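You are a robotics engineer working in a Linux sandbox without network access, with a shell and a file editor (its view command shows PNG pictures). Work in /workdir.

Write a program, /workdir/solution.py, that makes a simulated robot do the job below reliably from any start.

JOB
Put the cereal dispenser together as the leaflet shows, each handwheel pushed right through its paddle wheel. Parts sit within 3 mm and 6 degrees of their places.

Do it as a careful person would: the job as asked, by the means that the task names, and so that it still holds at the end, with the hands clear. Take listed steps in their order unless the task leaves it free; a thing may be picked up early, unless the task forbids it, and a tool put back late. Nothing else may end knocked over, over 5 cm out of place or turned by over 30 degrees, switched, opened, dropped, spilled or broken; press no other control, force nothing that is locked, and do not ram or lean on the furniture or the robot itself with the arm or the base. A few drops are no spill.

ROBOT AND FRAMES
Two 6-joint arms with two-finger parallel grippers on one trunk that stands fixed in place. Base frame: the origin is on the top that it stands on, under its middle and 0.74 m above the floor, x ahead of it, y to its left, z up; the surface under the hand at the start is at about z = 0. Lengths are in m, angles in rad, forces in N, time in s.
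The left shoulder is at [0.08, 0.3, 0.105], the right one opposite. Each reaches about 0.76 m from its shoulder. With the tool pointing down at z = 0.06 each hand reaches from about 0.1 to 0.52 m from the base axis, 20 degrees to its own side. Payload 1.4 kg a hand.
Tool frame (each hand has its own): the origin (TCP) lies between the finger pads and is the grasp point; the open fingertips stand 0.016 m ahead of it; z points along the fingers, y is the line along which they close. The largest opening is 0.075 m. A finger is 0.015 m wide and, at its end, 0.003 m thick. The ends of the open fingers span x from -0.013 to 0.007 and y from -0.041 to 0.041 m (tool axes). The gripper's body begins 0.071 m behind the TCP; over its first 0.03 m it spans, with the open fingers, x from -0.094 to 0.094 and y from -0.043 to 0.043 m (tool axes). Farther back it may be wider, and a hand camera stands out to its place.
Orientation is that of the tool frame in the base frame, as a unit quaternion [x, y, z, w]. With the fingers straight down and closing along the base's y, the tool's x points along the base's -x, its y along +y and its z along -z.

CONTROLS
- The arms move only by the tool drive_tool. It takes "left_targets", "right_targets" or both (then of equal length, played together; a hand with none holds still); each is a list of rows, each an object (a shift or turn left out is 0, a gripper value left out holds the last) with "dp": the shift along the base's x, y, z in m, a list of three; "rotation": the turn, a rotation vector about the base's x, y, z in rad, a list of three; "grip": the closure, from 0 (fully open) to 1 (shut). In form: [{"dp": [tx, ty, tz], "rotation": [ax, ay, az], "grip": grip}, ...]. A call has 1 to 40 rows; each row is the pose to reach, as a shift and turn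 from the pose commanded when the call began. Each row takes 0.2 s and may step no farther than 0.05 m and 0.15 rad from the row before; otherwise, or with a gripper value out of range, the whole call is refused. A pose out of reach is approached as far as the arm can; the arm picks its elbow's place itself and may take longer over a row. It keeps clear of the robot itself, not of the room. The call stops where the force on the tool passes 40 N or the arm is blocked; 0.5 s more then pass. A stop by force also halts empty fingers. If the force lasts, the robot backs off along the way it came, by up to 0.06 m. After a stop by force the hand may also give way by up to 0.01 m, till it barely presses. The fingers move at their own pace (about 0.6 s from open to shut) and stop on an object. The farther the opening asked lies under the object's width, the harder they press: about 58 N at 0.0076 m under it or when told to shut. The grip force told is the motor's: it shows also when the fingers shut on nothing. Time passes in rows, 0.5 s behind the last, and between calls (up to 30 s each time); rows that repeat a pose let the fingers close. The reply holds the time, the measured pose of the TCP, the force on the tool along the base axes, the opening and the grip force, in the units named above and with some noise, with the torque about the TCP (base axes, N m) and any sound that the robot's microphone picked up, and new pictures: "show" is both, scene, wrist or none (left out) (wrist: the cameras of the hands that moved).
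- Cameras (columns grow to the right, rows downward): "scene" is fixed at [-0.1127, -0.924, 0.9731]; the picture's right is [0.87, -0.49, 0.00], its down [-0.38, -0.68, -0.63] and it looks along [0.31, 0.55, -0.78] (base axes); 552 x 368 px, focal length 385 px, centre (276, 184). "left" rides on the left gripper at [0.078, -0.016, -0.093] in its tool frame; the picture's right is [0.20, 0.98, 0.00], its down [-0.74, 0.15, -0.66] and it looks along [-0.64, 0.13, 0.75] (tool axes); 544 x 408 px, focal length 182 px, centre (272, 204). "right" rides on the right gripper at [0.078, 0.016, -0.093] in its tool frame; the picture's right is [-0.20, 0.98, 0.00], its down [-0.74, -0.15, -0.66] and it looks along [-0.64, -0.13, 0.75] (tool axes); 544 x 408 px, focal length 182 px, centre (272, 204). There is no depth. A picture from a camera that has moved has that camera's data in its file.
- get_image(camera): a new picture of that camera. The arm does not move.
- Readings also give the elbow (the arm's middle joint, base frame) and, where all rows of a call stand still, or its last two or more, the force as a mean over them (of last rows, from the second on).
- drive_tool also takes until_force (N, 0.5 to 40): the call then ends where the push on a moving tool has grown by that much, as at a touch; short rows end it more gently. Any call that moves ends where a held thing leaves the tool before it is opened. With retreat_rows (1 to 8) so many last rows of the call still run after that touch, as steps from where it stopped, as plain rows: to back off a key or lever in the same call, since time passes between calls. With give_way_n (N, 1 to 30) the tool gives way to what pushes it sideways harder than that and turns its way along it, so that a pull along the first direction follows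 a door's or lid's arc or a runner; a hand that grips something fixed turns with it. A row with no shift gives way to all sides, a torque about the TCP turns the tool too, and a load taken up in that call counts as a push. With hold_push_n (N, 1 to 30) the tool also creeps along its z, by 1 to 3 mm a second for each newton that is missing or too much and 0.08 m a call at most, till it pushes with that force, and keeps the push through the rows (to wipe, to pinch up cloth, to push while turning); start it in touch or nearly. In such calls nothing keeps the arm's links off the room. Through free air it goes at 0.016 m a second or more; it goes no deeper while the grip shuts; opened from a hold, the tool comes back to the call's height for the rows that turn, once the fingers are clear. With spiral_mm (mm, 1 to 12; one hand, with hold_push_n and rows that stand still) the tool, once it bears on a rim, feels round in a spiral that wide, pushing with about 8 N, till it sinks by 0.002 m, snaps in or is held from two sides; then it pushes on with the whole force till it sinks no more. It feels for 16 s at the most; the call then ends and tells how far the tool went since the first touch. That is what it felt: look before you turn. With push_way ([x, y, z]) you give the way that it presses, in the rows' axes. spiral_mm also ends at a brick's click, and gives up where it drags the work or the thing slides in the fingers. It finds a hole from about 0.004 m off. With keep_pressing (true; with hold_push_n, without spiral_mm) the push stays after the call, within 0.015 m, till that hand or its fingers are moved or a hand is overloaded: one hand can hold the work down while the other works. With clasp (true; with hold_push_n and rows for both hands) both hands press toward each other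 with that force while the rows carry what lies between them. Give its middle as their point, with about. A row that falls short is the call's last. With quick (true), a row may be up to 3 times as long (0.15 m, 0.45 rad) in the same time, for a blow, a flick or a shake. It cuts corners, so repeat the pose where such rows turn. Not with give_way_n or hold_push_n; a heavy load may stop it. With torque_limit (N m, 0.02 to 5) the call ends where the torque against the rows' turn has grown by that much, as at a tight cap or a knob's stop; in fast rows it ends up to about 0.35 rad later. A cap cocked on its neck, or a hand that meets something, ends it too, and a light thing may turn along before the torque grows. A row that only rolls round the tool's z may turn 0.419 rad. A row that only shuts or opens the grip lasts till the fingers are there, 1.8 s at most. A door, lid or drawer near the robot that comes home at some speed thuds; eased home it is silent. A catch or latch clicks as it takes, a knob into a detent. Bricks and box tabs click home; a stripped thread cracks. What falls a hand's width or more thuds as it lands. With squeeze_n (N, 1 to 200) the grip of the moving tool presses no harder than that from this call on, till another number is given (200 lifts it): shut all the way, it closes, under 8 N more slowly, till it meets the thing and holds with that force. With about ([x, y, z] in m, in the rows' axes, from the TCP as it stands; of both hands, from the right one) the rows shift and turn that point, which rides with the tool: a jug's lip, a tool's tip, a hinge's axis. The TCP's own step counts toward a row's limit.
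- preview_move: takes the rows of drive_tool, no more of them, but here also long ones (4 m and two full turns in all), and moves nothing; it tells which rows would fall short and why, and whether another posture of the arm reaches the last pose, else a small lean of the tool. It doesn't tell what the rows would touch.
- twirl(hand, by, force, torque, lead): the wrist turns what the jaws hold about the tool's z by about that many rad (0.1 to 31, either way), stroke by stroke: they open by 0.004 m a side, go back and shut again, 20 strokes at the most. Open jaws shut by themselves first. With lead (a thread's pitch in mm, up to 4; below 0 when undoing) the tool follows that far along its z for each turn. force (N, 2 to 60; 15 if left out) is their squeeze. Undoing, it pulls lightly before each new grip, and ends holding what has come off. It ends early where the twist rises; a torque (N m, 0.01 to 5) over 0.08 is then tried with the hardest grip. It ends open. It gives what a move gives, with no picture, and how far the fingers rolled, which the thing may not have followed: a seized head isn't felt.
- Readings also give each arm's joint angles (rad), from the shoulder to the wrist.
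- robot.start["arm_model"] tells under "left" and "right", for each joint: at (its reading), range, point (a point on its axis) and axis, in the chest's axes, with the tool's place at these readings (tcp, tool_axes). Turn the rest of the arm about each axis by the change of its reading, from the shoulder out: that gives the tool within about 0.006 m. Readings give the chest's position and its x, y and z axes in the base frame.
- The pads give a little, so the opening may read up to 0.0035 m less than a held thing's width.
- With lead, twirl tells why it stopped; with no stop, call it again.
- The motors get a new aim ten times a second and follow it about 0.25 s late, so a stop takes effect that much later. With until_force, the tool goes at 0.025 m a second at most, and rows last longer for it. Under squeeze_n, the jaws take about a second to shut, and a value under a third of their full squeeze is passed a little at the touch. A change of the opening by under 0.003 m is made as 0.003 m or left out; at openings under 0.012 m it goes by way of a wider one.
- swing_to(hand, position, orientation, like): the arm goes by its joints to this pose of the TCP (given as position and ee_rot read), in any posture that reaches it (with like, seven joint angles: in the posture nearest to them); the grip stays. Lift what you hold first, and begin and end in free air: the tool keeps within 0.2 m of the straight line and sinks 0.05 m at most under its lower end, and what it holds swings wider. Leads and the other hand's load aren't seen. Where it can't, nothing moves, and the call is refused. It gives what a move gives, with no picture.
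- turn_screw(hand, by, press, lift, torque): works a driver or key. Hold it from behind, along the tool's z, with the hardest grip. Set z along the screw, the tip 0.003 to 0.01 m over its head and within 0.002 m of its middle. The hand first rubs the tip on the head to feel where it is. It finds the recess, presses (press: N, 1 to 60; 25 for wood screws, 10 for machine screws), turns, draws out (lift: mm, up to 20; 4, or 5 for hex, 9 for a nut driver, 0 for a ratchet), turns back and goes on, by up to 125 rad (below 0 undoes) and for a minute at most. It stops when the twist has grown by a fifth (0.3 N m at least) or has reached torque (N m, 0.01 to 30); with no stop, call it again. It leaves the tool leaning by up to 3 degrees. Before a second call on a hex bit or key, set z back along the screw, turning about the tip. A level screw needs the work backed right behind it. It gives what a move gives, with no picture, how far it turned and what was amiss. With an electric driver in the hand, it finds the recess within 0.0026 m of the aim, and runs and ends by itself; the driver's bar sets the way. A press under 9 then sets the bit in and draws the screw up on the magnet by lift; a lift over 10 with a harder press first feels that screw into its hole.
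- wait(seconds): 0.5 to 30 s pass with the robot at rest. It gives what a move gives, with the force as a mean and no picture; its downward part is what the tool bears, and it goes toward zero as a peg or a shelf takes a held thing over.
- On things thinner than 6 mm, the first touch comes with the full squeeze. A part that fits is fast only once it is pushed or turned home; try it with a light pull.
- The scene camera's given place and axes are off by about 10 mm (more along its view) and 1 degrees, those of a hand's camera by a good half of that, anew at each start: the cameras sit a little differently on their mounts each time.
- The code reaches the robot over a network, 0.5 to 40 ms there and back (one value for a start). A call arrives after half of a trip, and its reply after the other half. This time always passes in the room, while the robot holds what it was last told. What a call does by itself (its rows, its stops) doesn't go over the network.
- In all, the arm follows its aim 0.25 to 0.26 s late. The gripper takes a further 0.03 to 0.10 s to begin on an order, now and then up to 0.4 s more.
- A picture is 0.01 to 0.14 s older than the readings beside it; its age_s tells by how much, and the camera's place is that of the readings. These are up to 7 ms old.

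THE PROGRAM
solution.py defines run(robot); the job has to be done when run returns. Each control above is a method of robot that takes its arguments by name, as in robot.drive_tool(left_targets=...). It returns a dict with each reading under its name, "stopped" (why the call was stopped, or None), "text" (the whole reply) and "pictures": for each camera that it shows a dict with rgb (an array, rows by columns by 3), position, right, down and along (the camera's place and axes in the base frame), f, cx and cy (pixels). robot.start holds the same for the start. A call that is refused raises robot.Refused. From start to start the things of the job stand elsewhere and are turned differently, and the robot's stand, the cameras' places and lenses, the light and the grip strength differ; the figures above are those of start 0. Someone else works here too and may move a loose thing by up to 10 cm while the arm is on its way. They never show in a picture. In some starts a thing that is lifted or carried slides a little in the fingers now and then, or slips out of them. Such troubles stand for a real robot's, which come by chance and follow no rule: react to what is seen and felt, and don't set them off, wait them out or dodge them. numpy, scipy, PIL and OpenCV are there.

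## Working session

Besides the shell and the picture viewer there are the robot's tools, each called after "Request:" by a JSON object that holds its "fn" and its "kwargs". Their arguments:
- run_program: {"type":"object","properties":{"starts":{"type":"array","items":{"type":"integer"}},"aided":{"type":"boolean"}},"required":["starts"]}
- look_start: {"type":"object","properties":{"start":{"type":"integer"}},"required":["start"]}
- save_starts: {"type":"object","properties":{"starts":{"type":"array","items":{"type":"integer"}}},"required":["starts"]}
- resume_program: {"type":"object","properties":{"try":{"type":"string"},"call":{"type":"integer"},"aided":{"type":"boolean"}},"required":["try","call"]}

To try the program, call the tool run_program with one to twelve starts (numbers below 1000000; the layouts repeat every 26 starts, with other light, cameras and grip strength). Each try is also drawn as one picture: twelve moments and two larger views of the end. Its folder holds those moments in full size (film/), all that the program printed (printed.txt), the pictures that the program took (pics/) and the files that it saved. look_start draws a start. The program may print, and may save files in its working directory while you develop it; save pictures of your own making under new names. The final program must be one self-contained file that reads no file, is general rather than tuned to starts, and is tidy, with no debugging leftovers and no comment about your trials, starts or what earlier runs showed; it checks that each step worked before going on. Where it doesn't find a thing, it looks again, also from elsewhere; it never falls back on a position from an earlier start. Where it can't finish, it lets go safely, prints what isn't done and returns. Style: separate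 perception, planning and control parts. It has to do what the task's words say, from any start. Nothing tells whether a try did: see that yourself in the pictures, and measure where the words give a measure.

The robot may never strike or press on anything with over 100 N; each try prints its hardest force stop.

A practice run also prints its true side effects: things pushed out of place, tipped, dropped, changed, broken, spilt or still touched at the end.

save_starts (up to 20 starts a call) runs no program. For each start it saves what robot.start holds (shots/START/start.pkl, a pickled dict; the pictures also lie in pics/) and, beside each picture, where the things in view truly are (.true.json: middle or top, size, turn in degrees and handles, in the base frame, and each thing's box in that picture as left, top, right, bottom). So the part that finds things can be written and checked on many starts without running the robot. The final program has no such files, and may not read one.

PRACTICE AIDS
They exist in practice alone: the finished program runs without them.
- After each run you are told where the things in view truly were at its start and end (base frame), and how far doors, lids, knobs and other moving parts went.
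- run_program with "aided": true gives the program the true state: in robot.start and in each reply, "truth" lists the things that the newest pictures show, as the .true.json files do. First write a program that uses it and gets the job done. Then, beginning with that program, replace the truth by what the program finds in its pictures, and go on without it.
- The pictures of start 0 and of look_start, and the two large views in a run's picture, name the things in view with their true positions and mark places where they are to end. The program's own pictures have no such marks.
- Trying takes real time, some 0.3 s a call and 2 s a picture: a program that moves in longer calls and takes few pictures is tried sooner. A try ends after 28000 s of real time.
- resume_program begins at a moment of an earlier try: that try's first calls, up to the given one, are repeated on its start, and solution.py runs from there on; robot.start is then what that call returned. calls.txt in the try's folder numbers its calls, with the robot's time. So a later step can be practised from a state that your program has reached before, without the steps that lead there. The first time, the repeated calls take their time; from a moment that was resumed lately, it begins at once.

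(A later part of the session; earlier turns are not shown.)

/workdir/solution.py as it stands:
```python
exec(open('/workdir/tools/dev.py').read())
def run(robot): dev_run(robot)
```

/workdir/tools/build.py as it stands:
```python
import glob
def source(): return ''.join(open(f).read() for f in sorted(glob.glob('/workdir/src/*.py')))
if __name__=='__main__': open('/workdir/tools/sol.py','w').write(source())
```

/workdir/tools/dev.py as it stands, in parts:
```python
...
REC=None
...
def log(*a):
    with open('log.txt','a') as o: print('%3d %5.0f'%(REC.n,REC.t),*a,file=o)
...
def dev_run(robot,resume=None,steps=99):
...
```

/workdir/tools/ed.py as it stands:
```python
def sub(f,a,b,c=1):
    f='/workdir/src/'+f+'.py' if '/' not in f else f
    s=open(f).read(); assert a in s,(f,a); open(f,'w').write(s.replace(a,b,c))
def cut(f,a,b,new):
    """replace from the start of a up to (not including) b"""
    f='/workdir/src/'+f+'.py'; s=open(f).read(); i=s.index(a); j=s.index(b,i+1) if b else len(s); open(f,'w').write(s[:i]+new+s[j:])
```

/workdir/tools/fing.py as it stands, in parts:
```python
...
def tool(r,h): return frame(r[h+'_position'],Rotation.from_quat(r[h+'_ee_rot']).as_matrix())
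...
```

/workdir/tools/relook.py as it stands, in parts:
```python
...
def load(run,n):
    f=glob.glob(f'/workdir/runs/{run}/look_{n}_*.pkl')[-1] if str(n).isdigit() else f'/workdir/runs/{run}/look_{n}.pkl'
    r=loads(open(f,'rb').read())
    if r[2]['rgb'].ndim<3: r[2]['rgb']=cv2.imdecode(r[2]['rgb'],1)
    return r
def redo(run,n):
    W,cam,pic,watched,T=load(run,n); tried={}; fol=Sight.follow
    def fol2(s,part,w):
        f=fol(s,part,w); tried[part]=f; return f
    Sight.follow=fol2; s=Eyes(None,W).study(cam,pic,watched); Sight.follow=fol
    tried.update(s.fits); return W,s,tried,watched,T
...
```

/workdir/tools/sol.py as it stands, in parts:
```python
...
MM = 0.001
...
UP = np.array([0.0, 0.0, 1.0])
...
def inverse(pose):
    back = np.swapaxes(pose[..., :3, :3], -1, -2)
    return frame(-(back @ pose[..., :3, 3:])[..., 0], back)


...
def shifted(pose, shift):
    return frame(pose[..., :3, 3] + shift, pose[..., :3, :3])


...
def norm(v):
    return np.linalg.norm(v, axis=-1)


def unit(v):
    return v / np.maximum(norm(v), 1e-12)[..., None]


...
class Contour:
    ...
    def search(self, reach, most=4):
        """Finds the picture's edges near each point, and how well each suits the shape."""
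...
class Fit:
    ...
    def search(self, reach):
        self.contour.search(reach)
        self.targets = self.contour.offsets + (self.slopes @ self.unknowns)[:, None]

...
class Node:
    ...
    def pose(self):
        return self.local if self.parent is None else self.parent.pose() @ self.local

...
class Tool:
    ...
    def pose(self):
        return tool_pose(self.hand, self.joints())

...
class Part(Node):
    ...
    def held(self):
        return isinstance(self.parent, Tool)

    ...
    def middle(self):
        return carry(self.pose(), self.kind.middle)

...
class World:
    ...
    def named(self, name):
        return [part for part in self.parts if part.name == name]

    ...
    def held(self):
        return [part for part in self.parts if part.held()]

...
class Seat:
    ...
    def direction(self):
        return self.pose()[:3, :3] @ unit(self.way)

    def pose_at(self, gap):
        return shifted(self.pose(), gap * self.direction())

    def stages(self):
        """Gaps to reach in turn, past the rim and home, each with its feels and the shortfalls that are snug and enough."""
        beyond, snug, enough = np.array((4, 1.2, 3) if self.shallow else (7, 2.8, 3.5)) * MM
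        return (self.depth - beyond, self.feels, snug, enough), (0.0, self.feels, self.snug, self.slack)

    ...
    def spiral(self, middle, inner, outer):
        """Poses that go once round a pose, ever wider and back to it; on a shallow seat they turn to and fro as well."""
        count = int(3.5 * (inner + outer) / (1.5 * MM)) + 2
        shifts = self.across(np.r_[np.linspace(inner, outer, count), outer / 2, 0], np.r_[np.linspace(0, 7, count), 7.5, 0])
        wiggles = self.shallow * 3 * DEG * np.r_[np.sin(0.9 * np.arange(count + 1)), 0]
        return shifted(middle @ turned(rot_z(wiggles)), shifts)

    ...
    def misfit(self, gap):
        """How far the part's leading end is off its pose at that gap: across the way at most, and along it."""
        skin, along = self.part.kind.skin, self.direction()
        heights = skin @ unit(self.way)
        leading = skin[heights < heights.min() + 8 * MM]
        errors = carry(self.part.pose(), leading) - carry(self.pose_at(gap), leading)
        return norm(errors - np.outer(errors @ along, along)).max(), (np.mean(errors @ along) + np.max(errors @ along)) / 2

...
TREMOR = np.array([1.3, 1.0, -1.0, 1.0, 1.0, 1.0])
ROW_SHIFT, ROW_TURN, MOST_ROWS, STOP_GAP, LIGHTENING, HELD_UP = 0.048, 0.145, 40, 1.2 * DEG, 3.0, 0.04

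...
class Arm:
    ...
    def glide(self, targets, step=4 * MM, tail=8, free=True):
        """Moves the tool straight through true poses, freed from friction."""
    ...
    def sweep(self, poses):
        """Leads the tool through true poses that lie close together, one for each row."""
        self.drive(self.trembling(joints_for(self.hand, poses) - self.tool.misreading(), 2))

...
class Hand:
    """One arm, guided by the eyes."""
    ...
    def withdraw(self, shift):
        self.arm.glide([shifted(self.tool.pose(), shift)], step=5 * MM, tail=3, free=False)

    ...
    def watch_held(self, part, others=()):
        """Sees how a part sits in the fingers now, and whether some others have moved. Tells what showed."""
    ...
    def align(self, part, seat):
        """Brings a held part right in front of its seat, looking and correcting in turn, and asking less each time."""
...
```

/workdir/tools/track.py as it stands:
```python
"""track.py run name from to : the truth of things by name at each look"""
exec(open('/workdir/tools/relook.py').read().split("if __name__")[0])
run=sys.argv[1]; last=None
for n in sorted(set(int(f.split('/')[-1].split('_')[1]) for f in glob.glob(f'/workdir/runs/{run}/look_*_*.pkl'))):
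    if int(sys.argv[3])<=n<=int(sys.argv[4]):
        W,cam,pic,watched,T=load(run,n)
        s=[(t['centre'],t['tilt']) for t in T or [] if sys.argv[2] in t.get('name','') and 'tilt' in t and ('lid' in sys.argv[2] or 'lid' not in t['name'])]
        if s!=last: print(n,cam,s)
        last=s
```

```bash
cd /workdir; export OMP_NUM_THREADS=1 OPENBLAS_NUM_THREADS=1; sed -n 76,196p src/k_plan.py; sed -n '/^def chute_kind/,/^def paddle_kind/p;/^def hopper_kind/,/^def lid_kind/p' src/d_parts.py; python3 tools/track.py 101_start443 chute 377 512 | cut -c1-200;  sed -n '555,590p;700,744p' runs/101_start443/log.txt | cut -c1-150
```

```text
SHAFT_AIMS = np.array([(0, 0, 1), (2.2, 0, 1), (-2.2, 0, 1), (0, 0, 3), (4, 0, 1.5), (-4, 0, 1.5), (0, 0, -1.2)]) * MM
PUSH_OPENING, RUN_UP, STAND_OFF = 9 * MM, 14 * MM, 36 * MM


class Seat:
    """Where a part belongs on its support. It comes in against the way, engaging over the last depth of it.

    Till it is snug, the hand feels round in spirals, each with a radius and an aim beyond the seat; a part that has
    none is set between rails. The hand lets go if no more than the slack is left. A leaning tool aims ahead by the
    lead, as it sags under a load and gives way when it presses. All is in millimetres. As a part may perch on the
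    rim of a shallow seat, it takes two views to tell that it sits right there.
    """

    def __init__(self, part, support, local, way, depth, feels=GENTLY, snug=3.0, slack=4.0, lead=0.0):
        self.part, self.support, self.local = part, support, local
        self.way, self.depth, self.feels = (np.array(size) * MM for size in (way, depth, feels))
        self.snug, self.slack, self.lead = snug * MM, slack * MM, lead * MM
        self.shallow, self.sideways, self.railed = depth < 10, way[1] != 0, not feels
        self.views, self.attempts, self.sound = 1 + (self.shallow and not self.railed), 0, False
        self.play = spread((1, 1, 0.4), (0.4, 15 if "wheel" in part.name else 0.4, 0.07 / part.kind.radius))

    def taken(self):
        return self.support is None or self.part.parent is self.support.part

    def upset(self):
        """Whether the support has been pushed out of true, as a light one is by a shaft that misses its hole."""
        return self.sideways and self.support.part.belied

    def pose(self, site=None):
        """The pose as the parts under it stand now, or with the stand at another site."""
        if self.support is None:
            return self.part.pose() if site is None else site
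        real = site is None and self.support.taken()
        return (self.support.part.pose() if real else self.support.pose(site)) @ self.local

    def direction(self):
        return self.pose()[:3, :3] @ unit(self.way)

    def pose_at(self, gap):
        return shifted(self.pose(), gap * self.direction())

    def stages(self):
        """Gaps to reach in turn, past the rim and home, each with its feels and the shortfalls that are snug and enough."""
        beyond, snug, enough = np.array((4, 1.2, 3) if self.shallow else (7, 2.8, 3.5)) * MM
        return (self.depth - beyond, self.feels, snug, enough), (0.0, self.feels, self.snug, self.slack)

    def across(self, radii, angles):
        """Shifts across the way."""
        return np.stack([radii * np.cos(angles), radii * np.sin(angles)], -1) @ np.linalg.svd(self.direction()[None])[2][1:]

    def next_aim(self):
        """Where to try next: the middle now and then, else each side in turn. A shaft aims high, as its hole can only rise."""
        self.attempts += 1
        if self.sideways:
            return self.pose()[:3, :3] @ SHAFT_AIMS[(self.attempts - 1) % len(SHAFT_AIMS)]
        return self.across((self.attempts % 4 != 1) * 2.4 * MM, 2.3 * self.attempts)

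    def spiral(self, middle, inner, outer):
        """Poses that go once round a pose, ever wider and back to it; on a shallow seat they turn to and fro as well."""
        count = int(3.5 * (inner + outer) / (1.5 * MM)) + 2
        shifts = self.across(np.r_[np.linspace(inner, outer, count), outer / 2, 0], np.r_[np.linspace(0, 7, count), 7.5, 0])
        wiggles = self.shallow * 3 * DEG * np.r_[np.sin(0.9 * np.arange(count + 1)), 0]
        return shifted(middle @ turned(rot_z(wiggles)), shifts)

    def off_centre(self):
        """How far the play of the parts under it has shifted the seat sideways."""
        return (self.pose() - self.pose(self.place().supports[-1].pose()))[:3, 3] * [1, 1, 0]

    def misfit(self, gap):
        """How far the part's leading end is off its pose at that gap: across the way at most, and along it."""
        skin, along = self.part.kind.skin, self.direction()
        heights = skin @ unit(self.way)
        leading = skin[heights < heights.min() + 8 * MM]
        errors = carry(self.part.pose(), leading) - carry(self.pose_at(gap), leading)
        return norm(errors - np.outer(errors @ along, along)).max(), (np.mean(errors @ along) + np.max(errors @ along)) / 2

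    def fault(self):
        """How far the part sits off its seat, as a share of what can be told from a fit; a wheel may have any spin."""
        error = offset(self.local, self.part.local)
        error[4] *= "wheel" not in self.part.name
        error[:2] *= 0.6 if self.shallow else 1
        perched = self.misfit(0.0)[1] / (0.5 * self.depth) if self.shallow else 0.0
        return max(norm(error[:3]) / (3 * MM), norm(error[3:]) / (6 * DEG), perched)

    def place(self, site=None):
        pose, supports, seat = self.pose(site), [], self.support
        while seat:
            supports, seat = supports + [seat.part], seat.support
        return Place(pose, pose[:3, :3] @ self.way, supports)


def touching(hand, seat, tools):
    """Shifts tool poses along a handwheel's axis till the nearly shut fingers just touch its knob."""
    balls, face = gripper_balls(hand, PUSH_OPENING)[:FINGER_COUNT], KNOB_FACE * MM
    x, y, z = np.moveaxis(carry(inverse(seat.pose()) @ tools, balls[:, :3]), -1, 0)
    deepest = np.max(y + balls[:, 3], -1, where=np.hypot(x, z) < KNOB_RADIUS * MM + balls[:, 3] / 2, initial=face)
    return shifted(tools, (deepest - face)[..., None] * seat.direction())


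def leaflet_seats(world):
    """The seats in the leaflet's order; the stand's x runs from its orange label to its green one."""
    def twins(name):
        return sorted(world.named(name), key=lambda part: carry(inverse(stand.part.pose()), part.middle())[0])

    def coloured(name):
        return world.named("orange " + name) + world.named("green " + name)

    stand = Seat(world.named("stand")[0], None, at(), (0, 0, 0), 0)
    tray = Seat(world.named("tray")[0], stand, at(z=16), (0, 0, 20), 5, (), 3, 8)
    bridge = Seat(world.named("bridge")[0], stand, at(z=116), (0, 0, 29), 20)
    chutes = [Seat(part, bridge, at(x, 0, -10), (0, 0, 25), 16) for part, x in zip(twins("chute"), (-WINDOW_X, WINDOW_X))]
    paddles = [Seat(part, chute, at(z=51), (0, 0, 42), 22) for part, chute in zip(twins("paddle wheel"), chutes)]
    wheels = [Seat(part, chute, at(0, -10.3, HOLE_Z), (0, -70, 0), 61, FIRMLY, 2.8, 10)
              for part, chute in zip(coloured("handwheel"), chutes)]
    hoppers = [Seat(part, chute, at(z=60), (0, 0, 17), 6, GENTLY, 2.5, 3, 2.5) for part, chute in zip(twins("hopper"), chutes)]
    lids = [Seat(part, hopper, at(z=123), (0, 0, 16), 7, GENTLY, 2.5, 3, -2.5) for part, hopper in zip(coloured("lid"), hoppers)]
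    return [tray, bridge] + chutes + paddles + wheels + hoppers + lids


class Move:
    """Taking a part and putting it on its seat or, with none, on the table, where the onward hold takes it again."""
def chute_kind():
    s = Shape("white")
    outer, inner, spout, bore = square(29, 29, 3.7), square(25.9, 25.9, 0.5), square(20.4, 20.4, 1), square(17.5, 17.5, 0.5)
    s.loft([(spout, 0), (spout, 16), (outer, 16), (outer, 66), (inner, 66), (inner, 26), (bore, 16), (bore, 0)],
           caps=(0, 0), round_sides=True, unseen=(1, 5, 6))
    for side in (-1, 1):
        s.mark(circle(4.5, 12), at(0, side * 29, HOLE_Z, rot_x(-side * np.pi / 2)))
    s.keep_walls_clear(29, 29, 16, 66)
    s.keep_clear(21, 21, 0, 16)
    grasps = [g for turn in turns(rot_z, 4)[:2] for g in pinches(at(z=66) @ turn, 22, 58, 75, [*range(-60, 61, 10), 90], 5)]
    grasps += [g for turn in turns(rot_z, 4)[:2] for flip in turns(rot_z, 2)
               for g in pinches(turn @ at(0, 27.5, 66) @ flip, 14, 3.1, 28, range(-20, 21, 10), 0, 2.0)]
    rescues = [g for turn in turns(rot_z, 4)[:2] for flip in turns(rot_z, 2)
               for g in pinches(turn @ at(29, 0, 38, rot_y(90 * DEG)) @ flip, 28, 58, 75, range(-40, 41, 20), 0, 1.5)]
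    on_side = at(0, 33, 29, rot_x(90 * DEG))
    return Kind(s, turns(rot_z, 2), [at(), on_side, on_side @ ACROSS], grasps, rescues=rescues)


def paddle_kind():
def hopper_kind():
    s = Shape("haze", clear=True)
    s.loft([(square(half, half), z) for half, z in ((25.5, 0), (25.5, 11.8), (47.5, 39.5), (47.5, 130), (44.6, 130))], caps=(0, 0))
    s.keep_walls_clear(47.5, 47.5, 30, 130)
    s.keep_clear(28, 28, 0, 30)
    grasps = [g for turn in turns(rot_z, 2) for g in pinches(at(0, 46, 130) @ turn, 24, 2, 30, range(-50, 51, 10), 20)]
    neck = at(25.5, 0, 0, rot_y(90 * DEG))
    rescues = [g for turn in turns(rot_z, 2) for g in pinches(at(0, 46, 130) @ turn @ at(15), 16, 2, 30, (60, 70), 20, 1.0)]
    rescues += pinches(neck @ at(-5), 28, 57, 75, range(-30, 11, 10), 0, 2.5)
    rescues += pinches(neck @ ACROSS @ ACROSS, 28, 57, 75, (20, 30, 40), 40, 2.5)
    return Kind(s, turns(rot_z, 4), [at(), at(0, 65, 47.5, rot_x(90 * DEG))], grasps, rescues=rescues)


def lid_kind(colour):
377 left [([0.251, -0.073, 0.139], 0), ([0.266, -0.192, 0.139], 0)]
408 right [([0.251, -0.073, 0.139], 0), ([0.268, -0.191, 0.141], 4)]
413 right [([0.251, -0.073, 0.139], 0), ([0.266, -0.192, 0.139], 0)]
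418 right [([0.251, -0.073, 0.139], 0), ([0.267, -0.191, 0.14], 1)]
423 right [([0.251, -0.073, 0.139], 0), ([0.266, -0.191, 0.139], 0)]
430 right [([0.251, -0.073, 0.139], 0), ([0.267, -0.191, 0.139], 1)]
435 right [([0.251, -0.073, 0.139], 0), ([0.266, -0.191, 0.139], 0)]
440 right [([0.251, -0.073, 0.139], 0), ([0.267, -0.192, 0.139], 0)]
467 right [([0.251, -0.072, 0.139], 0), ([0.265, -0.192, 0.139], 0)]
482 right [([0.251, -0.072, 0.139], 0), ([0.266, -0.192, 0.139], 0)]
506 scene [([0.266, -0.192, 0.139], 0)]
507 left [([0.251, -0.072, 0.139], 0), ([0.266, -0.192, 0.139], 0)]
387   805  look right  ho 0.61/394
388   809   glide err [-0.9 -1.7  4.1] [-0.  -0.4 -0.3] F [1.2, -0.3, 0.4]
389   812   glide err [-0.4 -1.  -1.5] [-0.1  0.  -0.3] F [-0.1, 0.0, -0.3]
390   812   grip 0 -> 2.7
391   815   glide err [ -4.5  -0.9 -15.2] [-0.   2.  -0.1] F [0.2, 0.3, -3.9]
392   815  look right  ho 0.54/262
393   821   travel err 10 False
394   821  look scene 
395   821  look right  ho 0.58/262
396   824   travel err 7 False
397   824  look right  !st 0.00/0 ho 0.56/262
398   827   travel err 6 True
399   829   glide err [-0.2 -1.2 -2.5] [-0.2  0.2  0.1] F [0.2, 0.3, -1.3]
399   829    misfit@10 1.8 -2.6 [ 1.4 -1.  -2.7 -0.3 -0.1  0.1]
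400   832   glide err [ 0.5 -0.3 -0.6] [-0.3  0.1 -0.1] F [-1.2, -0.5, -4.6]
400   832    misfit@10 1.0 -0.7 [ 0.9  0.1 -0.8 -0.2 -0.3 -0.1]
401   832  look right  ho 0.54/262
401   832    misfit@10 3.6 0.1 [ 0.6 -3.4  0.  -0.1 -0.4  0.4]
402   835   glide err [ 0.1  0.2 -1.3] [-0.3  0.4  0. ] F [0.6, 0.1, 0.3]
402   835    misfit@10 0.9 -1.4 [ 0.2 -0.8 -1.5 -0.5 -0.2  0. ]
403   835  look right  ho 0.56/262
403   835    misfit@10 1.4 -1.4 [ 0.3 -1.3 -1.5 -0.3 -0.1  0.2]
404   838   glide err [-0.1 -1.3  5.1] [ 0.8 -1.2 -0.3] F [-2.2, 2.6, -0.4]
404   838    misfit@2 4.7 6.3 [ 0.1  4.6  5.8  1.3  0.6 -0.3]
405   841   circle 11 F [-0.6, -3.6, -1.2]
405   841    misfit@2 6.4 5.9 [0.1 6.1 5.4 1.5 0.2 0.6]
406   846   circle 17 F [-1.6, -1.9, -2.6]
406   846    misfit@2 5.9 5.9 [-4.4  3.2  5.4  1.   1.   0.6]
407   851   circle 22 F [-1.1, 0.8, -1.1]
408   851  look right  ho 0.57/261
408   851    misfit@2 3.9 6.0 [-0.6  3.7  5.6  1.1  0.6 -0.3]
408   851    misfit@0 3.9 8.0 [-0.6  3.7  7.6  1.1  0.6 -0.3]
409   853   glide err [-1.5 -0.2 -0.9] [0.1 0.  0. ] F [-0.9, -0.8, -3.5]
410   855   glide err [ 0.2 -0.5 -0.3] [-0.  -0.  -0.4] F [-0.4, 1.7, -0.6]
410   855    misfit@10 1.1 -0.3 [ 0.7  0.5 -0.4  0.  -0.  -0.4]
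411   858   glide err [-0.7  1.3 -0.5] [-0.   0.   0.6] F [0.2, -2.0, -3.1]
471   988  look right  !st 0.00/0 ho 0.62/232
472   992   travel err 9 True
473   994   glide err [ 1.9 -0.5 -2.7] [-0.2  0.4 -0.4] F [0.9, 0.4, -1.3]
473   994    misfit@10 2.0 -2.8 [ 1.1  1.3 -2.9 -0.4 -0.1 -0.4]
474   997   glide err [-0.9 -0.4 -0.7] [-0.2  0.1  0.1] F [0.6, 0.1, -1.4]
474   997    misfit@10 1.4 -0.8 [ 0.6 -1.2 -0.9 -0.1 -0.2  0.1]
475  1000   glide err [ 0.8 -1.8 -1.6] [-0.1  0.4 -0.4] F [0.3, 0.8, -1.3]
475  1000    misfit@10 2.4 -1.6 [ 2.2  0.  -1.7 -0.4 -0.1 -0.4]
476  1002   glide err [ 0.4  1.2 -1.8] [-0.1  0.3 -0. ] F [-1.9, 0.9, -4.0]
476  1002    misfit@11 0.9 -1.9 [-0.9  0.  -2.  -0.3 -0.1 -0. ]
477  1002  look right  ho 0.60/230
477  1002    misfit@11 0.7 -1.9 [-0.6 -0.2 -2.1 -0.4 -0.4  0.1]
478  1005   glide err [-0.4  0.3  2.3] [ 0.1 -0.3 -0.2] F [0.5, -0.2, -0.1]
478  1005    misfit@2 2.1 2.5 [ 1.7  1.1  2.4  0.3  0.1 -0.2]
479  1008   circle 11 F [-1.0, -1.0, -1.2]
479  1008    misfit@2 2.3 2.8 [1.  1.7 2.6 0.7 0.2 0.4]
480  1013   circle 17 F [-0.3, 1.3, -2.8]
480  1013    misfit@2 1.4 1.3 [0.1 1.2 1.1 0.4 0.1 0.4]
481  1018   circle 22 F [0.4, 0.1, -1.0]
482  1018  look right  ho 0.56/229
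482  1018    misfit@2 2.9 1.0 [ 1.7  1.8  0.9 -0.2  0.  -0.6]
483  1021   glide err [0.8 1.1 4.6] [ 0.4 -1.   0.2] F [1.6, -3.1, -1.1]
483  1021    misfit@0 3.5 2.7 [-1.5  3.1  2.4  1.1  0.2  0.2]
484  1024   circle 11 F [1.5, -2.3, -2.1]
484  1024    misfit@0 4.9 2.4 [-1.9  4.   2.1  0.8  0.2  0.7]
485  1024  look right  ho 0.52/229
485  1024    misfit@0 5.9 1.9 [-2.4  4.5  1.6  1.   0.3  1.2]
485  1024    misfit@0 5.9 1.9 [-2.4  4.5  1.6  1.   0.3  1.2]
486  1027   glide err [0.5 0.6 4.2] [ 0.3 -0.8  0.3] F [-0.2, 0.6, -0.8]
486  1027    misfit@0 2.4 2.2 [-0.9  2.   1.9  0.8  0.2  0.3]
487  1027  look right  ho 0.54/229
487  1027    misfit@0 3.2 2.4 [-1.7  2.3  2.1  0.7  0.2  0.6]
488  1030   glide err [1.1 0.4 2.2] [ 0.1 -0.7  0.2] F [-0.4, -0.6, -3.1]
488  1030    misfit@0 1.0 1.5 [-0.7  0.5  1.4  0.7 -0.   0.2]
490  1031   grip 15 -> 14.6
491  1034   glide err [ 4.   3.  10.1] [ 1.4 -2.4  0.3] F [1.0, -0.9, -1.3]
492  1034  look right  ho 0.65/318
492  1034    misfit@0 0.8 -0.6 [-0.3  0.5 -0.7 -0.1 -0.3 -0.2]
492  1034   verify ho True 0.26
492  1034    misfit@0 0.8 -0.6 [-0.3  0.5 -0.7 -0.1 -0.3 -0.2]
493  1040   travel err 12 False
494  1046   travel err 15 False
495  1046  look left  ho 0.57/135 !ho 0.26/216
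495  1046    misfit@0 0.8 -0.5 [-0.3  0.5 -0.6 -0.2 -0.3 -0.3]
495  1046   DONE hopper [-0.3  0.5 -0.6 -0.2 -0.3 -0.3] T [ 59.5   0.8 231. ] yaw 0 tilt 0 z [0.166, 0.296] bel [-0.  1. -0.] st [0.258, -0.132]
```

```bash
cd /workdir; export OMP_NUM_THREADS=1 OPENBLAS_NUM_THREADS=1; cat > tools/ins.py <<'E'
"""ins.py first_run last_run name: insertion statistics"""
import glob,re,sys,numpy as np
np.set_printoptions(linewidth=200,precision=1,suppress=True)
name=sys.argv[3]; rows=[]
for d in sorted(glob.glob('/workdir/runs/*_start*')):
    if not int(sys.argv[1])<=int(d.split('/')[-1][:3])<=int(sys.argv[2]): continue
    try: L=open(d+'/log.txt').read().split('\n')
    except: continue
    cur=None
    for i,l in enumerate(L):
        if 'MOVE' in l:
            cur=None
            m=re.search(r'MOVE (.*) (left|right) [\d.]+ seat \[(.*?)\] \[(.*?)\]',l)
            if m and name in m.group(1):
                q=np.array(m.group(4).split(),float); s=1 if m.group(2)=='right' else -1
                pitch=np.radians(q[1]+q[2]+q[3]-180); lean=np.radians(q[4]-90); h=np.radians(s*q[0])
                out=-np.sin(pitch)*np.cos(lean); side=-np.sin(lean)*s*SIGN if (SIGN:=1) else 0
                v=np.array([out*np.cos(h)-side*np.sin(h),out*np.sin(h)+side*np.cos(h)])
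                cur=dict(run=d.split('/')[-1],n=l[:3],hand=m.group(2),v=np.array([-v[1],v[0]]),q=q,offs=[],sw=0,att=0,first=None,stop=0); rows.append(cur)
        if cur is None: continue
        if 'circle' in l: cur['sw']+=1
        if 'force on the tool' in l and 'TEXT' in l: cur['stop']+=1
        m=re.search(r'misfit@(\d+) \S+ \S+ \[(.*)\]',l)
        if m and int(m.group(1))==int(sys.argv[4]):
            e=np.array(m.group(2).split(),float)
            if 'glide err' in L[i-1]:
                cur['att']+=1
                if cur['first'] is None: cur['first']=e
            if e[2]>float(sys.argv[5]): cur['offs'].append(e)
print(len(rows),'moves; attempts',np.bincount([r['att'] for r in rows]),'sweeps mean %.2f'%np.mean([r['sw'] for r in rows]),np.bincount([r['sw'] for r in rows]),'stops',sum(r['stop'] for r in rows))
R=[r for r in rows if r['first'] is not None]
for lo,hi in ((0,.2),(.2,.35),(.35,.5),(.5,.65),(.65,1)):
    S=[r for r in R if lo<=np.linalg.norm(r['v'])<hi]
    if not S: continue
    al=lambda r,e:(e[:2]@r['v']/np.linalg.norm(r['v']), (r['v'][0]*e[1]-r['v'][1]*e[0])/np.linalg.norm(r['v']))
    F=np.array([al(r,r['first']) for r in S]); stuck=np.array([r['first'][2]>float(sys.argv[5]) for r in S])
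    O=np.array([al(r,e) for r in S for e in r['offs']]).reshape(-1,2)
    print('lean %.2f n %d stuck at first %.2f sweeps %.2f att %.2f | first offs stuck'%(lo,len(S),stuck.mean(),np.mean([r['sw'] for r in S]),np.mean([r['att'] for r in S])),F[stuck].mean(0),F[stuck].std(0),'| all stuck',O.mean(0),O.std(0),len(O))
if len(sys.argv)>6:
  for r in R:
    if r['att']>1: print(r['run'],r['n'],r['hand'],r['q'],r['v'].round(2).tolist(),r['att'],np.mean(r['offs'],0)[:3] if r['offs'] else '',np.std(r['offs'],0)[:2] if r['offs'] else '')
E
python3 tools/ins.py 83 101 hopper 2 4 v | cut -c1-200
```

```text
174 moves; attempts [  5 142  16   5   6] sweeps mean 2.37 [42 56 24 17  9  4  9  1  2  1  1  2  3  0  0  2  0  0  1] stops 1
lean 0.50 n 20 stuck at first 0.10 sweeps 3.20 att 1.45 | first offs stuck [ 1.5 -0.9] [0.2 0.8] | all stuck [4.2 1.1] [1.6 2.1] 15
lean 0.65 n 149 stuck at first 0.10 sweeps 2.34 att 1.23 | first offs stuck [3.1 0.4] [1.3 1.1] | all stuck [4.3 0.6] [1.7 2.2] 77
083_start371 350 left [ 63.  12.  63.  55.  73. -14.] [0.79, 0.07] 2  
083_start372 374 right [ 28. -18.  85.  72.  99.  11.] [-0.17, 0.65] 2  
083_start377 332 right [ 30. -17.  85.  73. 102.  15.] [-0.13, 0.64] 2  
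083_start377 373 right [ -6. -18.  86.  73.  79. -13.] [-0.13, 0.63] 3 [1.3 2.  4.2] [0. 0.]
083_start379 386 right [-22. -19.  85.  75.  74. -19.] [-0.03, 0.66] 2  
083_start380 397 right [ 37. -22.  93.  66. 119.  29.] [0.03, 0.77] 3  
086_start389 357 right [-36. -21.  92.  65.  60. -29.] [-0.05, 0.78] 2 [2.6 5.9 4.5] [0.8 1.4]
086_start392 410 right [ 22. -33.  99.  63.  99.   8.] [-0.14, 0.77] 3 [-1.4  6.4  4.2] [1.4 0.6]
092_start402 341 right [-11. -15.  84.  72.  79. -13.] [-0.07, 0.64] 2  
092_start403 329 right [ 31. -18.  86.  73. 102.  15.] [-0.14, 0.63] 4 [-2.8  3.8  4.3] [2.3 1.2]
092_start404 374 right [ 11. -17.  85.  73. 103.  16.] [0.1, 0.64] 3 [0.3 4.8 5.3] [0.8 0.8]
094_start396 397 right [-12. -22.  88.  73.  86.  -5.] [0.07, 0.65] 2 [-0.6  2.9  4.2] [1.2 0.9]
096_start417 408 left [ 60.   0.  77.  53.  75. -13.] [0.77, 0.15] 3  
098_start430 465 right [ 29. -25.  95.  65. 116.  24.] [0.08, 0.77] 4  
098_start434 383 right [ -7. -27.  91.  76.  91.   1.] [0.1, 0.64] 2 [-0.3  6.1  4.2] [0.3 0.2]
100_start438 381 right [ 57. -16.  89.  69. 125.  37.] [-0.11, 0.76] 2 [0.  1.3 4.2] [0. 0.]
100_start439 496 right [ -7. -19.  87.  73.  80. -11.] [-0.1, 0.64] 2 [-0.1  4.6  4.4] [1.5 0.2]
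100_start442 334 right [ 34. -26.  96.  65. 115.  24.] [-0.01, 0.77] 2 [-2.9  5.1  4.1] [0. 0.]
100_start442 381 right [-10. -22.  88.  73.  83.  -8.] [-0.01, 0.66] 2  
100_start443 369 right [ 21. -30.  99.  60.  98.   7.] [-0.15, 0.77] 2 [-1.9  5.6  5.4] [1. 2.]
100_start444 459 right [ 22. -33. 100.  63.  99.   8.] [-0.14, 0.76] 4 [-1.2  4.5  4.3] [2.6 1.1]
100_start448 549 right [ 29. -24.  95.  64. 116.  25.] [0.08, 0.77] 4 [-2.8  4.2  4.3] [1.2 1.7]
100_start449 397 right [ 42. -23.  93.  69. 123.  33.] [0.04, 0.77] 2  
101_start443 325 left [ 61.  -1.  78.  53.  75. -13.] [0.77, 0.13] 2 [5.9 2.3 4.1] [0. 0.]
101_start443 383 right [ 23. -33. 100.  63. 101.   9.] [-0.12, 0.77] 4 [-0.8  3.4  5.7] [2.1 1.1]
101_start443 445 right [ 23. -34. 101.  61. 100.   9.] [-0.14, 0.78] 2 [-2.1  4.3  5. ] [1.9 1.7]
101_start450 342 right [ 37. -17.  85.  74. 106.  20.] [-0.14, 0.64] 4  
```

```bash
cd /workdir; export OMP_NUM_THREADS=1 OPENBLAS_NUM_THREADS=1; cat >> tools/ins.py <<'E'
if os.environ.get('TAB') if (os:=__import__('os')) else 0:
    F=np.array([al(r,r['first'])+(r['first'][2],r['sw'],r['att']) for r in R])
    for lo in np.arange(-4,6,1.0):
        k=(F[:,0]>=lo)&(F[:,0]<lo+1)
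        if k.any(): print('off %.0f n %d z %.1f sd %.1f sweeps %.1f att %.2f side sd %.1f'%(lo,k.sum(),F[k,2].mean(),F[k,2].std(),F[k,3].mean(),F[k,4].mean(),F[k,1].std()))
E
TAB=1 python3 tools/ins.py 70 101 hopper 2 3 | cut -c1-200; TAB=1 python3 tools/ins.py 70 101 lid 3 3 | cut -c1-200; grep -l "2.5, 3, 2.5" old/src*/k_plan.py | head -3; grep -h "hoppers = " old/src*/k_plan.py | uniq -c
```

```text
282 moves; attempts [ 68 174  22   8  10] sweeps mean 2.04 [112  66  33  24  10   4  11   2   3   4   1   2   4   1   0   4   0   0   1] stops 1
lean 0.50 n 24 stuck at first 0.38 sweeps 3.83 att 1.58 | first offs stuck [2.7 0.4] [1.5 1. ] | all stuck [4.1 1. ] [1.6 1.8] 60
lean 0.65 n 190 stuck at first 0.34 sweeps 2.54 att 1.28 | first offs stuck [2.8 0.5] [1.3 1.2] | all stuck [3.7 1.1] [1.6 2. ] 271
off -1 n 5 z 1.0 sd 2.3 sweeps 1.0 att 1.00 side sd 0.9
off 0 n 16 z 1.2 sd 1.5 sweeps 1.0 att 1.00 side sd 0.8
off 1 n 68 z 2.0 sd 1.5 sweeps 1.9 att 1.12 side sd 0.9
off 2 n 70 z 2.1 sd 1.4 sweeps 2.3 att 1.26 side sd 0.7
off 3 n 36 z 2.9 sd 1.2 sweeps 4.1 att 1.61 side sd 1.1
off 4 n 16 z 3.8 sd 0.9 sweeps 6.7 att 2.12 side sd 1.2
off 5 n 2 z 4.7 sd 0.6 sweeps 6.0 att 2.00 side sd 0.6
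282 moves; attempts [ 74 197   7   4] sweeps mean 0.44 [231  15  12  18   2   0   4] stops 0
lean 0.50 n 3 stuck at first 0.33 sweeps 0.67 att 1.33 | first offs stuck [-2.3  1.2] [0. 0.] | all stuck [-2.2  0.4] [0.1 0.8] 2
lean 0.65 n 205 stuck at first 0.15 sweeps 0.60 att 1.07 | first offs stuck [-0.2 -0.2] [1.2 0.8] | all stuck [ 0.5 -0.2] [1.9 1.2] 76
off -4 n 2 z -0.4 sd 0.8 sweeps 0.0 att 1.00 side sd 0.2
off -3 n 15 z 0.2 sd 1.5 sweeps 0.6 att 1.07 side sd 0.6
off -2 n 125 z 0.1 sd 1.3 sweeps 0.3 att 1.05 side sd 0.6
off -1 n 49 z 1.0 sd 1.8 sweeps 0.7 att 1.04 side sd 0.5
off 0 n 13 z 2.9 sd 1.8 sweeps 2.2 att 1.23 side sd 0.7
off 1 n 1 z 3.6 sd 0.0 sweeps 2.0 att 1.00 side sd 0.0
off 2 n 1 z 4.7 sd 0.0 sweeps 6.0 att 3.00 side sd 0.0
off 3 n 1 z 15.2 sd 0.0 sweeps 3.0 att 1.00 side sd 0.0
old/src053/k_plan.py
old/src058/k_plan.py
old/src060/k_plan.py
      1     hoppers = [Seat(part, chute, at(z=60), (0, 0, 17), 6) for part, chute in zip(twins("hopper"), chutes)]
      1     hoppers = [Seat(part, chute, at(z=60), (0, 0, 17), 6, snug=1.7) for part, chute in zip(twins("hopper"), chutes)]
      1     hoppers = [Seat(part, chute, at(z=60), (0, 0, 17), 6, GENTLY, 1.7, 2.1) for part, chute in zip(twins("hopper"), chutes)]
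      3     hoppers = [Seat(part, chute, at(z=60), (0, 0, 17), 6, GENTLY, 2.5, 3) for part, chute in zip(twins("hopper"), chutes)]
     14     hoppers = [Seat(part, chute, at(z=60), (0, 0, 17), 6, GENTLY, 2.5, 3, 2.5) for part, chute in zip(twins("hopper"), chutes)]
```

```bash
cd /workdir; export OMP_NUM_THREADS=1 OPENBLAS_NUM_THREADS=1; cat > tools/hobias.py <<'E'
exec(open('/workdir/tools/relook.py').read().split("if __name__")[0])
import re
np.set_printoptions(linewidth=200,precision=1,suppress=True)
out=[]
for d in sorted(glob.glob('/workdir/runs/*_start*')):
    run=d.split('/')[-1]
    if not int(sys.argv[1])<=int(run[:3])<=int(sys.argv[2]) or not os.path.exists(d+'/log.txt'): continue
    L=open(d+'/log.txt').read().split('\n'); mv=False; first=False
    for i,l in enumerate(L):
        if 'MOVE' in l: mv='hopper' in l and 'seat' in l; first=True
        if mv and first and 'misfit@2 ' in l:
            first=False
            j=max(k for k in range(i) if ' look ' in L[k]); n=int(L[j].split()[0])
            try: W,s,tried,watched,T=redo(run,n)
            except Exception as e: continue
            if not T or not W.held(): continue
            h=W.held()[0]; c=min(W.named('chute'),key=lambda p:norm(p.middle()-h.middle()))
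            th=min([t for t in T if t['name']=='cereal hopper'],key=lambda t:norm(t['centre']-h.middle()),default=None)
            tc=min([t for t in T if 'chute' in t['name']],key=lambda t:norm(t['centre']-c.middle()),default=None)
            if th is None or tc is None or norm(tc['centre']-c.middle())>0.04: continue
            v=unit(h.parent.pose()[:3,2]*[1,1,0]); w=np.cross(UP,v)
            b=h.middle()-c.middle(); t=np.array(th['centre'])-tc['centre']
            e=np.array(re.search(r'\[(.*)\]',l).group(1).split(),float)
            sw=0
            for k in range(i,len(L)):
                if 'MOVE' in L[k]: break
                sw+='circle' in L[k]
            out.append([b@v*1e3,t@v*1e3,b@w*1e3,t@w*1e3,b[2]*1e3,t[2]*1e3,th['tilt'],e[2],sw])
O=np.array(out); print(len(O)); print(O.mean(0),O.std(0)); print('true-bel',(O[:,[1,3,5]]-O[:,[0,2,4]]).mean(0),(O[:,[1,3,5]]-O[:,[0,2,4]]).std(0))
for lo in range(-5,5):
    k=(O[:,1]>=lo)&(O[:,1]<lo+1)
    if k.any(): print(lo,k.sum(),'z %.1f sweeps %.1f'%(O[k,7].mean(),O[k,8].mean()),'bel %.1f'%O[k,0].mean())
E
time python3 tools/hobias.py 83 101
```

```text
169
[  0.4  -2.4  -0.2  -0.2 101.7 102.2   0.4   2.2   2.4] [0.6 1.3 0.5 0.9 1.  1.6 0.5 1.6 3.1]
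true-bel [-2.8  0.   0.5] [1.4 0.9 1.3]
-5 10 z 3.3 sweeps 1.8 bel 0.0
-4 29 z 2.9 sweeps 2.5 bel 0.4
-3 45 z 1.8 sweeps 1.8 bel 0.3
-2 52 z 1.9 sweeps 2.7 bel 0.5
-1 19 z 2.2 sweeps 3.0 bel 0.5
0 7 z 2.3 sweeps 3.4 bel 0.7
1 1 z 5.8 sweeps 12.0 bel -1.2
real	1m8.970s
user	1m8.460s
sys	0m0.289s
```

```bash
cd /workdir; export OMP_NUM_THREADS=1 OPENBLAS_NUM_THREADS=1; cat > tools/hobias2.py <<'E'
exec(open('/workdir/tools/relook.py').read().split("if __name__")[0])
import re
np.set_printoptions(linewidth=250,precision=1,suppress=True)
for d in sorted(glob.glob('/workdir/runs/*_start*')):
    run=d.split('/')[-1]
    if not int(sys.argv[1])<=int(run[:3])<=int(sys.argv[2]) or not os.path.exists(d+'/log.txt'): continue
    L=open(d+'/log.txt').read().split('\n')
    idx=[i for i,l in enumerate(L) if 'MOVE' in l]+[len(L)]
    for a,b in zip(idx,idx[1:]):
        if not('hopper' in L[a] and 'seat' in L[a]): continue
        att=[i for i in range(a,b) if 'misfit@2 ' in L[i] and 'glide err' in L[i-1]]
        if len(att)<2: continue
        s=''
        seen=any(re.search(r'look (left|right).* (st|br|ch|tr|orha|grha) ',L[k]) for k in range(max(k for k in range(a,att[0]) if 'grip 0' in L[k] or k==a),att[0]))
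        for i in att:
            for j in (max(k for k in range(i) if ' look ' in L[k]),min(k for k in range(i,len(L)) if ' look ' in L[k])):
                W,cam,pic,watched,T=load(run,int(L[j].split()[0]))
                if not T or not W.held(): continue
                h=W.held()[0]; c=min(W.named('chute'),key=lambda p:norm(p.middle()-h.middle()))
                th=min([t for t in T if t['name']=='cereal hopper'],key=lambda t:norm(t['centre']-h.middle()),default=None)
                tc=min([t for t in T if 'chute' in t['name']],key=lambda t:norm(t['centre']-c.middle()),default=None)
                if th is None or tc is None: continue
                v=unit(h.parent.pose()[:3,2]*[1,1,0]); w=np.cross(UP,v); t=(np.array(th['centre'])-tc['centre'])*1e3
                s+=('(%.0f %.0f)'%(t@v,t@w) if j<i else '->(%.0f %.0f z%.0f t%d/%d) '%(t@v,t@w,t[2]-92,th['tilt'],tc['tilt']))
        print(run,L[a][:3],seen,s)
E
time python3 tools/hobias2.py 70 101
```

```text
070_start338 515 False (1 -1)->(3 2 z6 t1/0) (1 0)->(4 2 z6 t1/0) (1 -1)->(0 1 z3 t0/0) 
070_start341 412 False (-1 1)->(4 5 z6 t1/0) (1 -0)->(1 -1 z3 t0/2) 
070_start344 689 False (-2 1)->(0 0 z4 t0/0) (-2 1)->(2 -1 z6 t0/0) (-3 1)->(0 0 z4 t0/0) (-2 1)->(0 0 z1 t1/0) 
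070_start346 380 False (-2 1)->(1 -0 z4 t0/1) (-1 -1)->(1 -0 z1 t1/0) 
070_start348 318 True (-1 0)->(2 3 z6 t3/0) (0 1)->(2 -0 z6 t3/0) (0 0)->(1 5 z6 t3/0) (-1 0)->(1 -1 z6 t2/0) 
070_start348 374 False (0 2)->(2 1 z6 t2/0) (-2 0)->(1 3 z6 t2/0) (-1 -1)->(1 -1 z4 t1/0) (0 0)->(1 1 z1 t0/0) 
071_start352 364 False (-2 1)->(2 1 z6 t1/0) (-2 -0)->(1 -1 z2 t0/0) 
071_start355 380 True (-3 -0)->(2 3 z6 t1/0) (-1 -0)->(-0 1 z4 t0/0) 
071_start358 362 False (-2 2)->(3 2 z6 t1/0) (-2 -1)->(2 -0 z3 t0/3) 
071_start358 409 False (-1 1)->(3 2 z6 t0/0) (-1 0)->(3 1 z6 t0/0) (-1 -1)->(0 0 z2 t1/0) 
071_start359 371 False (-2 1)->(1 4 z6 t1/0) (-2 0)->(0 1 z3 t1/0) 
073_start370 525 True (-2 1)->(2 2 z6 t1/0) (-2 1)->(3 2 z6 t1/0) (-1 1)->(-1 1 z3 t1/0) 
073_start370 578 False (-0 1)->(1 2 z6 t1/0) (-2 -0)->(1 -1 z4 t0/0) (0 -1)->(1 3 z6 t1/0) (-1 -0)->(0 -1 z2 t1/0) 
083_start371 350 True (-4 -1)->(3 2 z6 t1/0) (0 1)->(-1 1 z4 t1/0) 
083_start372 374 False (-2 2)->(1 5 z6 t1/0) (-1 -1)->(1 1 z2 t1/0) 
083_start377 332 True (-3 2)->(2 5 z6 t1/0) (-2 1)->(1 -0 z4 t0/0) 
083_start377 373 True (-1 -1)->(1 2 z6 t1/0) (-2 0)->(3 -1 z6 t1/0) (-2 0)->(-1 1 z4 t0/0) 
083_start379 386 False (-2 0)->(1 -0 z4 t0/1) (-2 0)->(0 0 z2 t1/0) 
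083_start380 397 False (0 0)->(1 0 z6 t2/0) (-2 -0)->(2 -2 z6 t1/0) (-1 1)->(-1 -0 z5 t1/0) 
086_start389 357 False (-3 -1)->(2 -2 z6 t0/0) (-1 -2)->(2 -1 z4 t1/0) 
086_start392 410 False (-4 1)->(2 2 z6 t1/0) (-3 1)->(3 1 z6 t1/0) (-3 1)->(0 1 z3 t1/0) 
092_start402 341 False (-5 -2)->(-3 -1 z6 t0/0) (-3 -1)->(-0 -1 z4 t0/0) 
092_start403 329 True (-1 -1)->(3 4 z6 t1/0) (-1 1)->(3 4 z6 t1/0) (-1 1)->(1 5 z6 t1/0) (-1 -1)->(3 2 z6 t1/0) 
092_start404 374 False (-4 -1)->(-1 -1 z0 t1/0) (-3 1)->(0 -1 z0 t0/0) (-2 1)->(-1 -0 z0 t0/0) 
094_start396 397 False (0 0)->(1 2 z6 t1/0) (-1 1)->(1 0 z1 t1/0) 
096_start417 408 True (-0 -1)->(2 -1 z6 t1/0) (0 0)->(1 1 z6 t1/0) (-1 -1)->(-1 -1 z4 t1/0) 
098_start430 465 False (-1 1)->(2 1 z6 t1/0) (-2 1)->(2 1 z6 t1/0) (-2 1)->(2 3 z6 t1/0) (-2 1)->(0 -1 z1 t0/0) 
098_start434 383 False (-4 -2)->(1 -1 z6 t1/0) (-4 -2)->(0 0 z4 t0/0) 
100_start438 381 False (-3 0)->(1 4 z6 t1/0) (-1 0)->(1 1 z2 t0/0) 
100_start439 496 False (-1 0)->(1 2 z6 t1/0) (-2 -1)->(1 -0 z2 t1/1) 
100_start442 334 False (-3 1)->(2 2 z6 t1/0) (-2 0)->(1 -0 z3 t0/2) 
100_start442 381 False (-3 0)->(0 0 z4 t1/0) (-1 0)->(1 -0 z2 t1/0) 
100_start443 369 False (-1 0)->(2 2 z6 t1/0) (-3 1)->(-1 0 z1 t0/1) 
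100_start444 459 False (-1 -1)->(3 2 z6 t1/0) (-2 0)->(3 -2 z6 t1/0) (-1 -1)->(3 3 z6 t1/0) (-1 -2)->(-0 -1 z5 t1/0) 
100_start448 549 False (-3 -0)->(1 2 z6 t1/0) (-2 -1)->(3 2 z6 t0/0) (-3 -0)->(1 4 z6 t1/0) (-1 -0)->(0 -1 z1 t0/2) 
100_start449 397 False (-2 2)->(-0 5 z6 t1/0) (-2 1)->(1 0 z1 t1/0) 
101_start443 325 True (-0 -1)->(3 1 z5 t2/0) (-1 0)->(-1 0 z4 t1/0) 
101_start443 383 False (2 -0)->(4 -2 z4 t1/4) (4 -1)->(3 -0 z5 t1/1) (2 -1)->(4 3 z6 t1/1) (3 -1)->(3 -1 z6 t1/0) 
101_start443 445 False (0 1)->(3 4 z6 t2/0) (0 0)->(8 -4 z12 t1/0) 
101_start450 342 False (-2 0)->(2 4 z6 t1/0) (-3 1)->(0 0 z4 t0/1) (-2 0)->(1 5 z6 t1/0) (-1 0)->(-0 -1 z3 t1/0) 
real	0m2.128s
user	0m1.920s
sys	0m0.147s
```

```bash
cd /workdir; sed -n '125,175p' tools/dev.py | cut -c1-220; cat > tools/absol.py <<'E'
exec(open('/workdir/tools/dev.py').read())
_engage=Hand.engage
def engage(self,part,seat):
    if part.name=='hopper' and not getattr(seat,'tried',0):
        seat.tried=1; rng=np.random.default_rng(REC.n)
        for g in range(3):
            noise=rng.normal(size=3)*[1.6,1.6,0]*MM
            for back in rng.permutation([0,2.0,4.0]):
                lean=self.tool.pose()[:3,2]*[1,1,0]
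                aside=noise+seat.lead*lean
                (gap,feels,snug,enough),home=seat.stages()
                self.arm.glide([shifted(seat.pose_at(gap),aside)@inverse(part.local)],step=2*MM,tail=5,free=False)
                zs=[seat.misfit(gap)[1]]
                for inner,(outer,beyond) in zip([1*MM,*feels[:,0]],feels):
                    if zs[-1]<snug: break
                    self.arm.sweep(seat.spiral(shifted(seat.pose_at(gap),aside-back*MM*unit(lean)),inner,outer)@inverse(part.local))
                    zs.append(seat.misfit(gap)[1])
                self.watch_held(part)
                th=min([t for t in REC.T if t['name']=='cereal hopper'],key=lambda t:norm(t['centre']-part.middle()))
                log('AB',g,back,'%.1f %.1f'%(noise@unit(lean)/MM,noise@np.cross(UP,unit(lean))/MM),'%.0f'%(th['centre'][2]*1000-231),'%.1f'%(seat.misfit(gap)[1]/MM),*['%.1f'%(z/MM) for z in zs])
                self.withdraw((seat.depth+3*MM-seat.misfit(0.0)[1])*seat.direction())
                self.align(part,seat)
                if len(zs)==1 or zs[0]<2.5*MM: break
    return _engage(self,part,seat)
Hand.engage=engage
def run(robot): dev_run(robot)
E
python3 - <<'E'
exec(open('/workdir/tools/ed.py').read())
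sub('m_control','3.0, 0.04','3.0, 0.028')
E
python3 tools/build.py; cp tools/absol.py solution.py
```

```text
        checkpoint(self); REC.t0=time.process_time(); REC.steps=getattr(REC,'steps',0)+1 if 'steps' in REC.__dict__ else 1
        if REC.steps>steps: raise Enough()
    wrap(Job,'step',None,st)
    wrap(Hand,'push_again',lambda self,r,seat,hold:log('  PUSHED',seat.part.name),lambda self,seat,hold:log('PUSH',seat.part.name,self.name,joints_for(self.name,hold)/DEG//1))
    def rec(self):
        m=REC.__dict__.get('move'); log('TROUBLE',sys.exc_info()[1],truth(m.part,self.world) if m else '')
    wrap(Job,'recover',None,rec)
def dev_run(robot,resume=None,steps=99):
    global REC
    hook(steps); REC=Rec(robot,resume[1] if resume else 0)
    if resume:
        job=loads(open(min(glob.glob('/workdir/runs/%s*/cp_%d.pkl'%resume),key=len),'rb').read()); Job.survey=lambda s:None
        job.eyes.views={h:View(pickle.load(open('/workdir/shots/0/start.pkl','rb'))['pictures'][h]) for h in SIDES}
    else: job=Job(REC)
    try:
        try: job.assemble(); log('FINISHED')
        except (DeadEnd,Trouble,robot.Refused) as r: log('STOPPING',r)
        job.finish(); job.eyes.look('scene')
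        for s in job.planner.seats if job.planner else ():
            r=true_of(s.part,job.world)
            if r is not None:
                want=carry(s.pose(at()),s.part.kind.middle); log('END',short(s.part),((r[0]-want)/MM).round(1),'yaw',(r[1]['yaw']-r[2]['yaw']+45)%90-45,'tilt',r[1]['tilt'],'bel %.2f'%(s.fault() if s.taken() else 9))
    except Enough: pass
```

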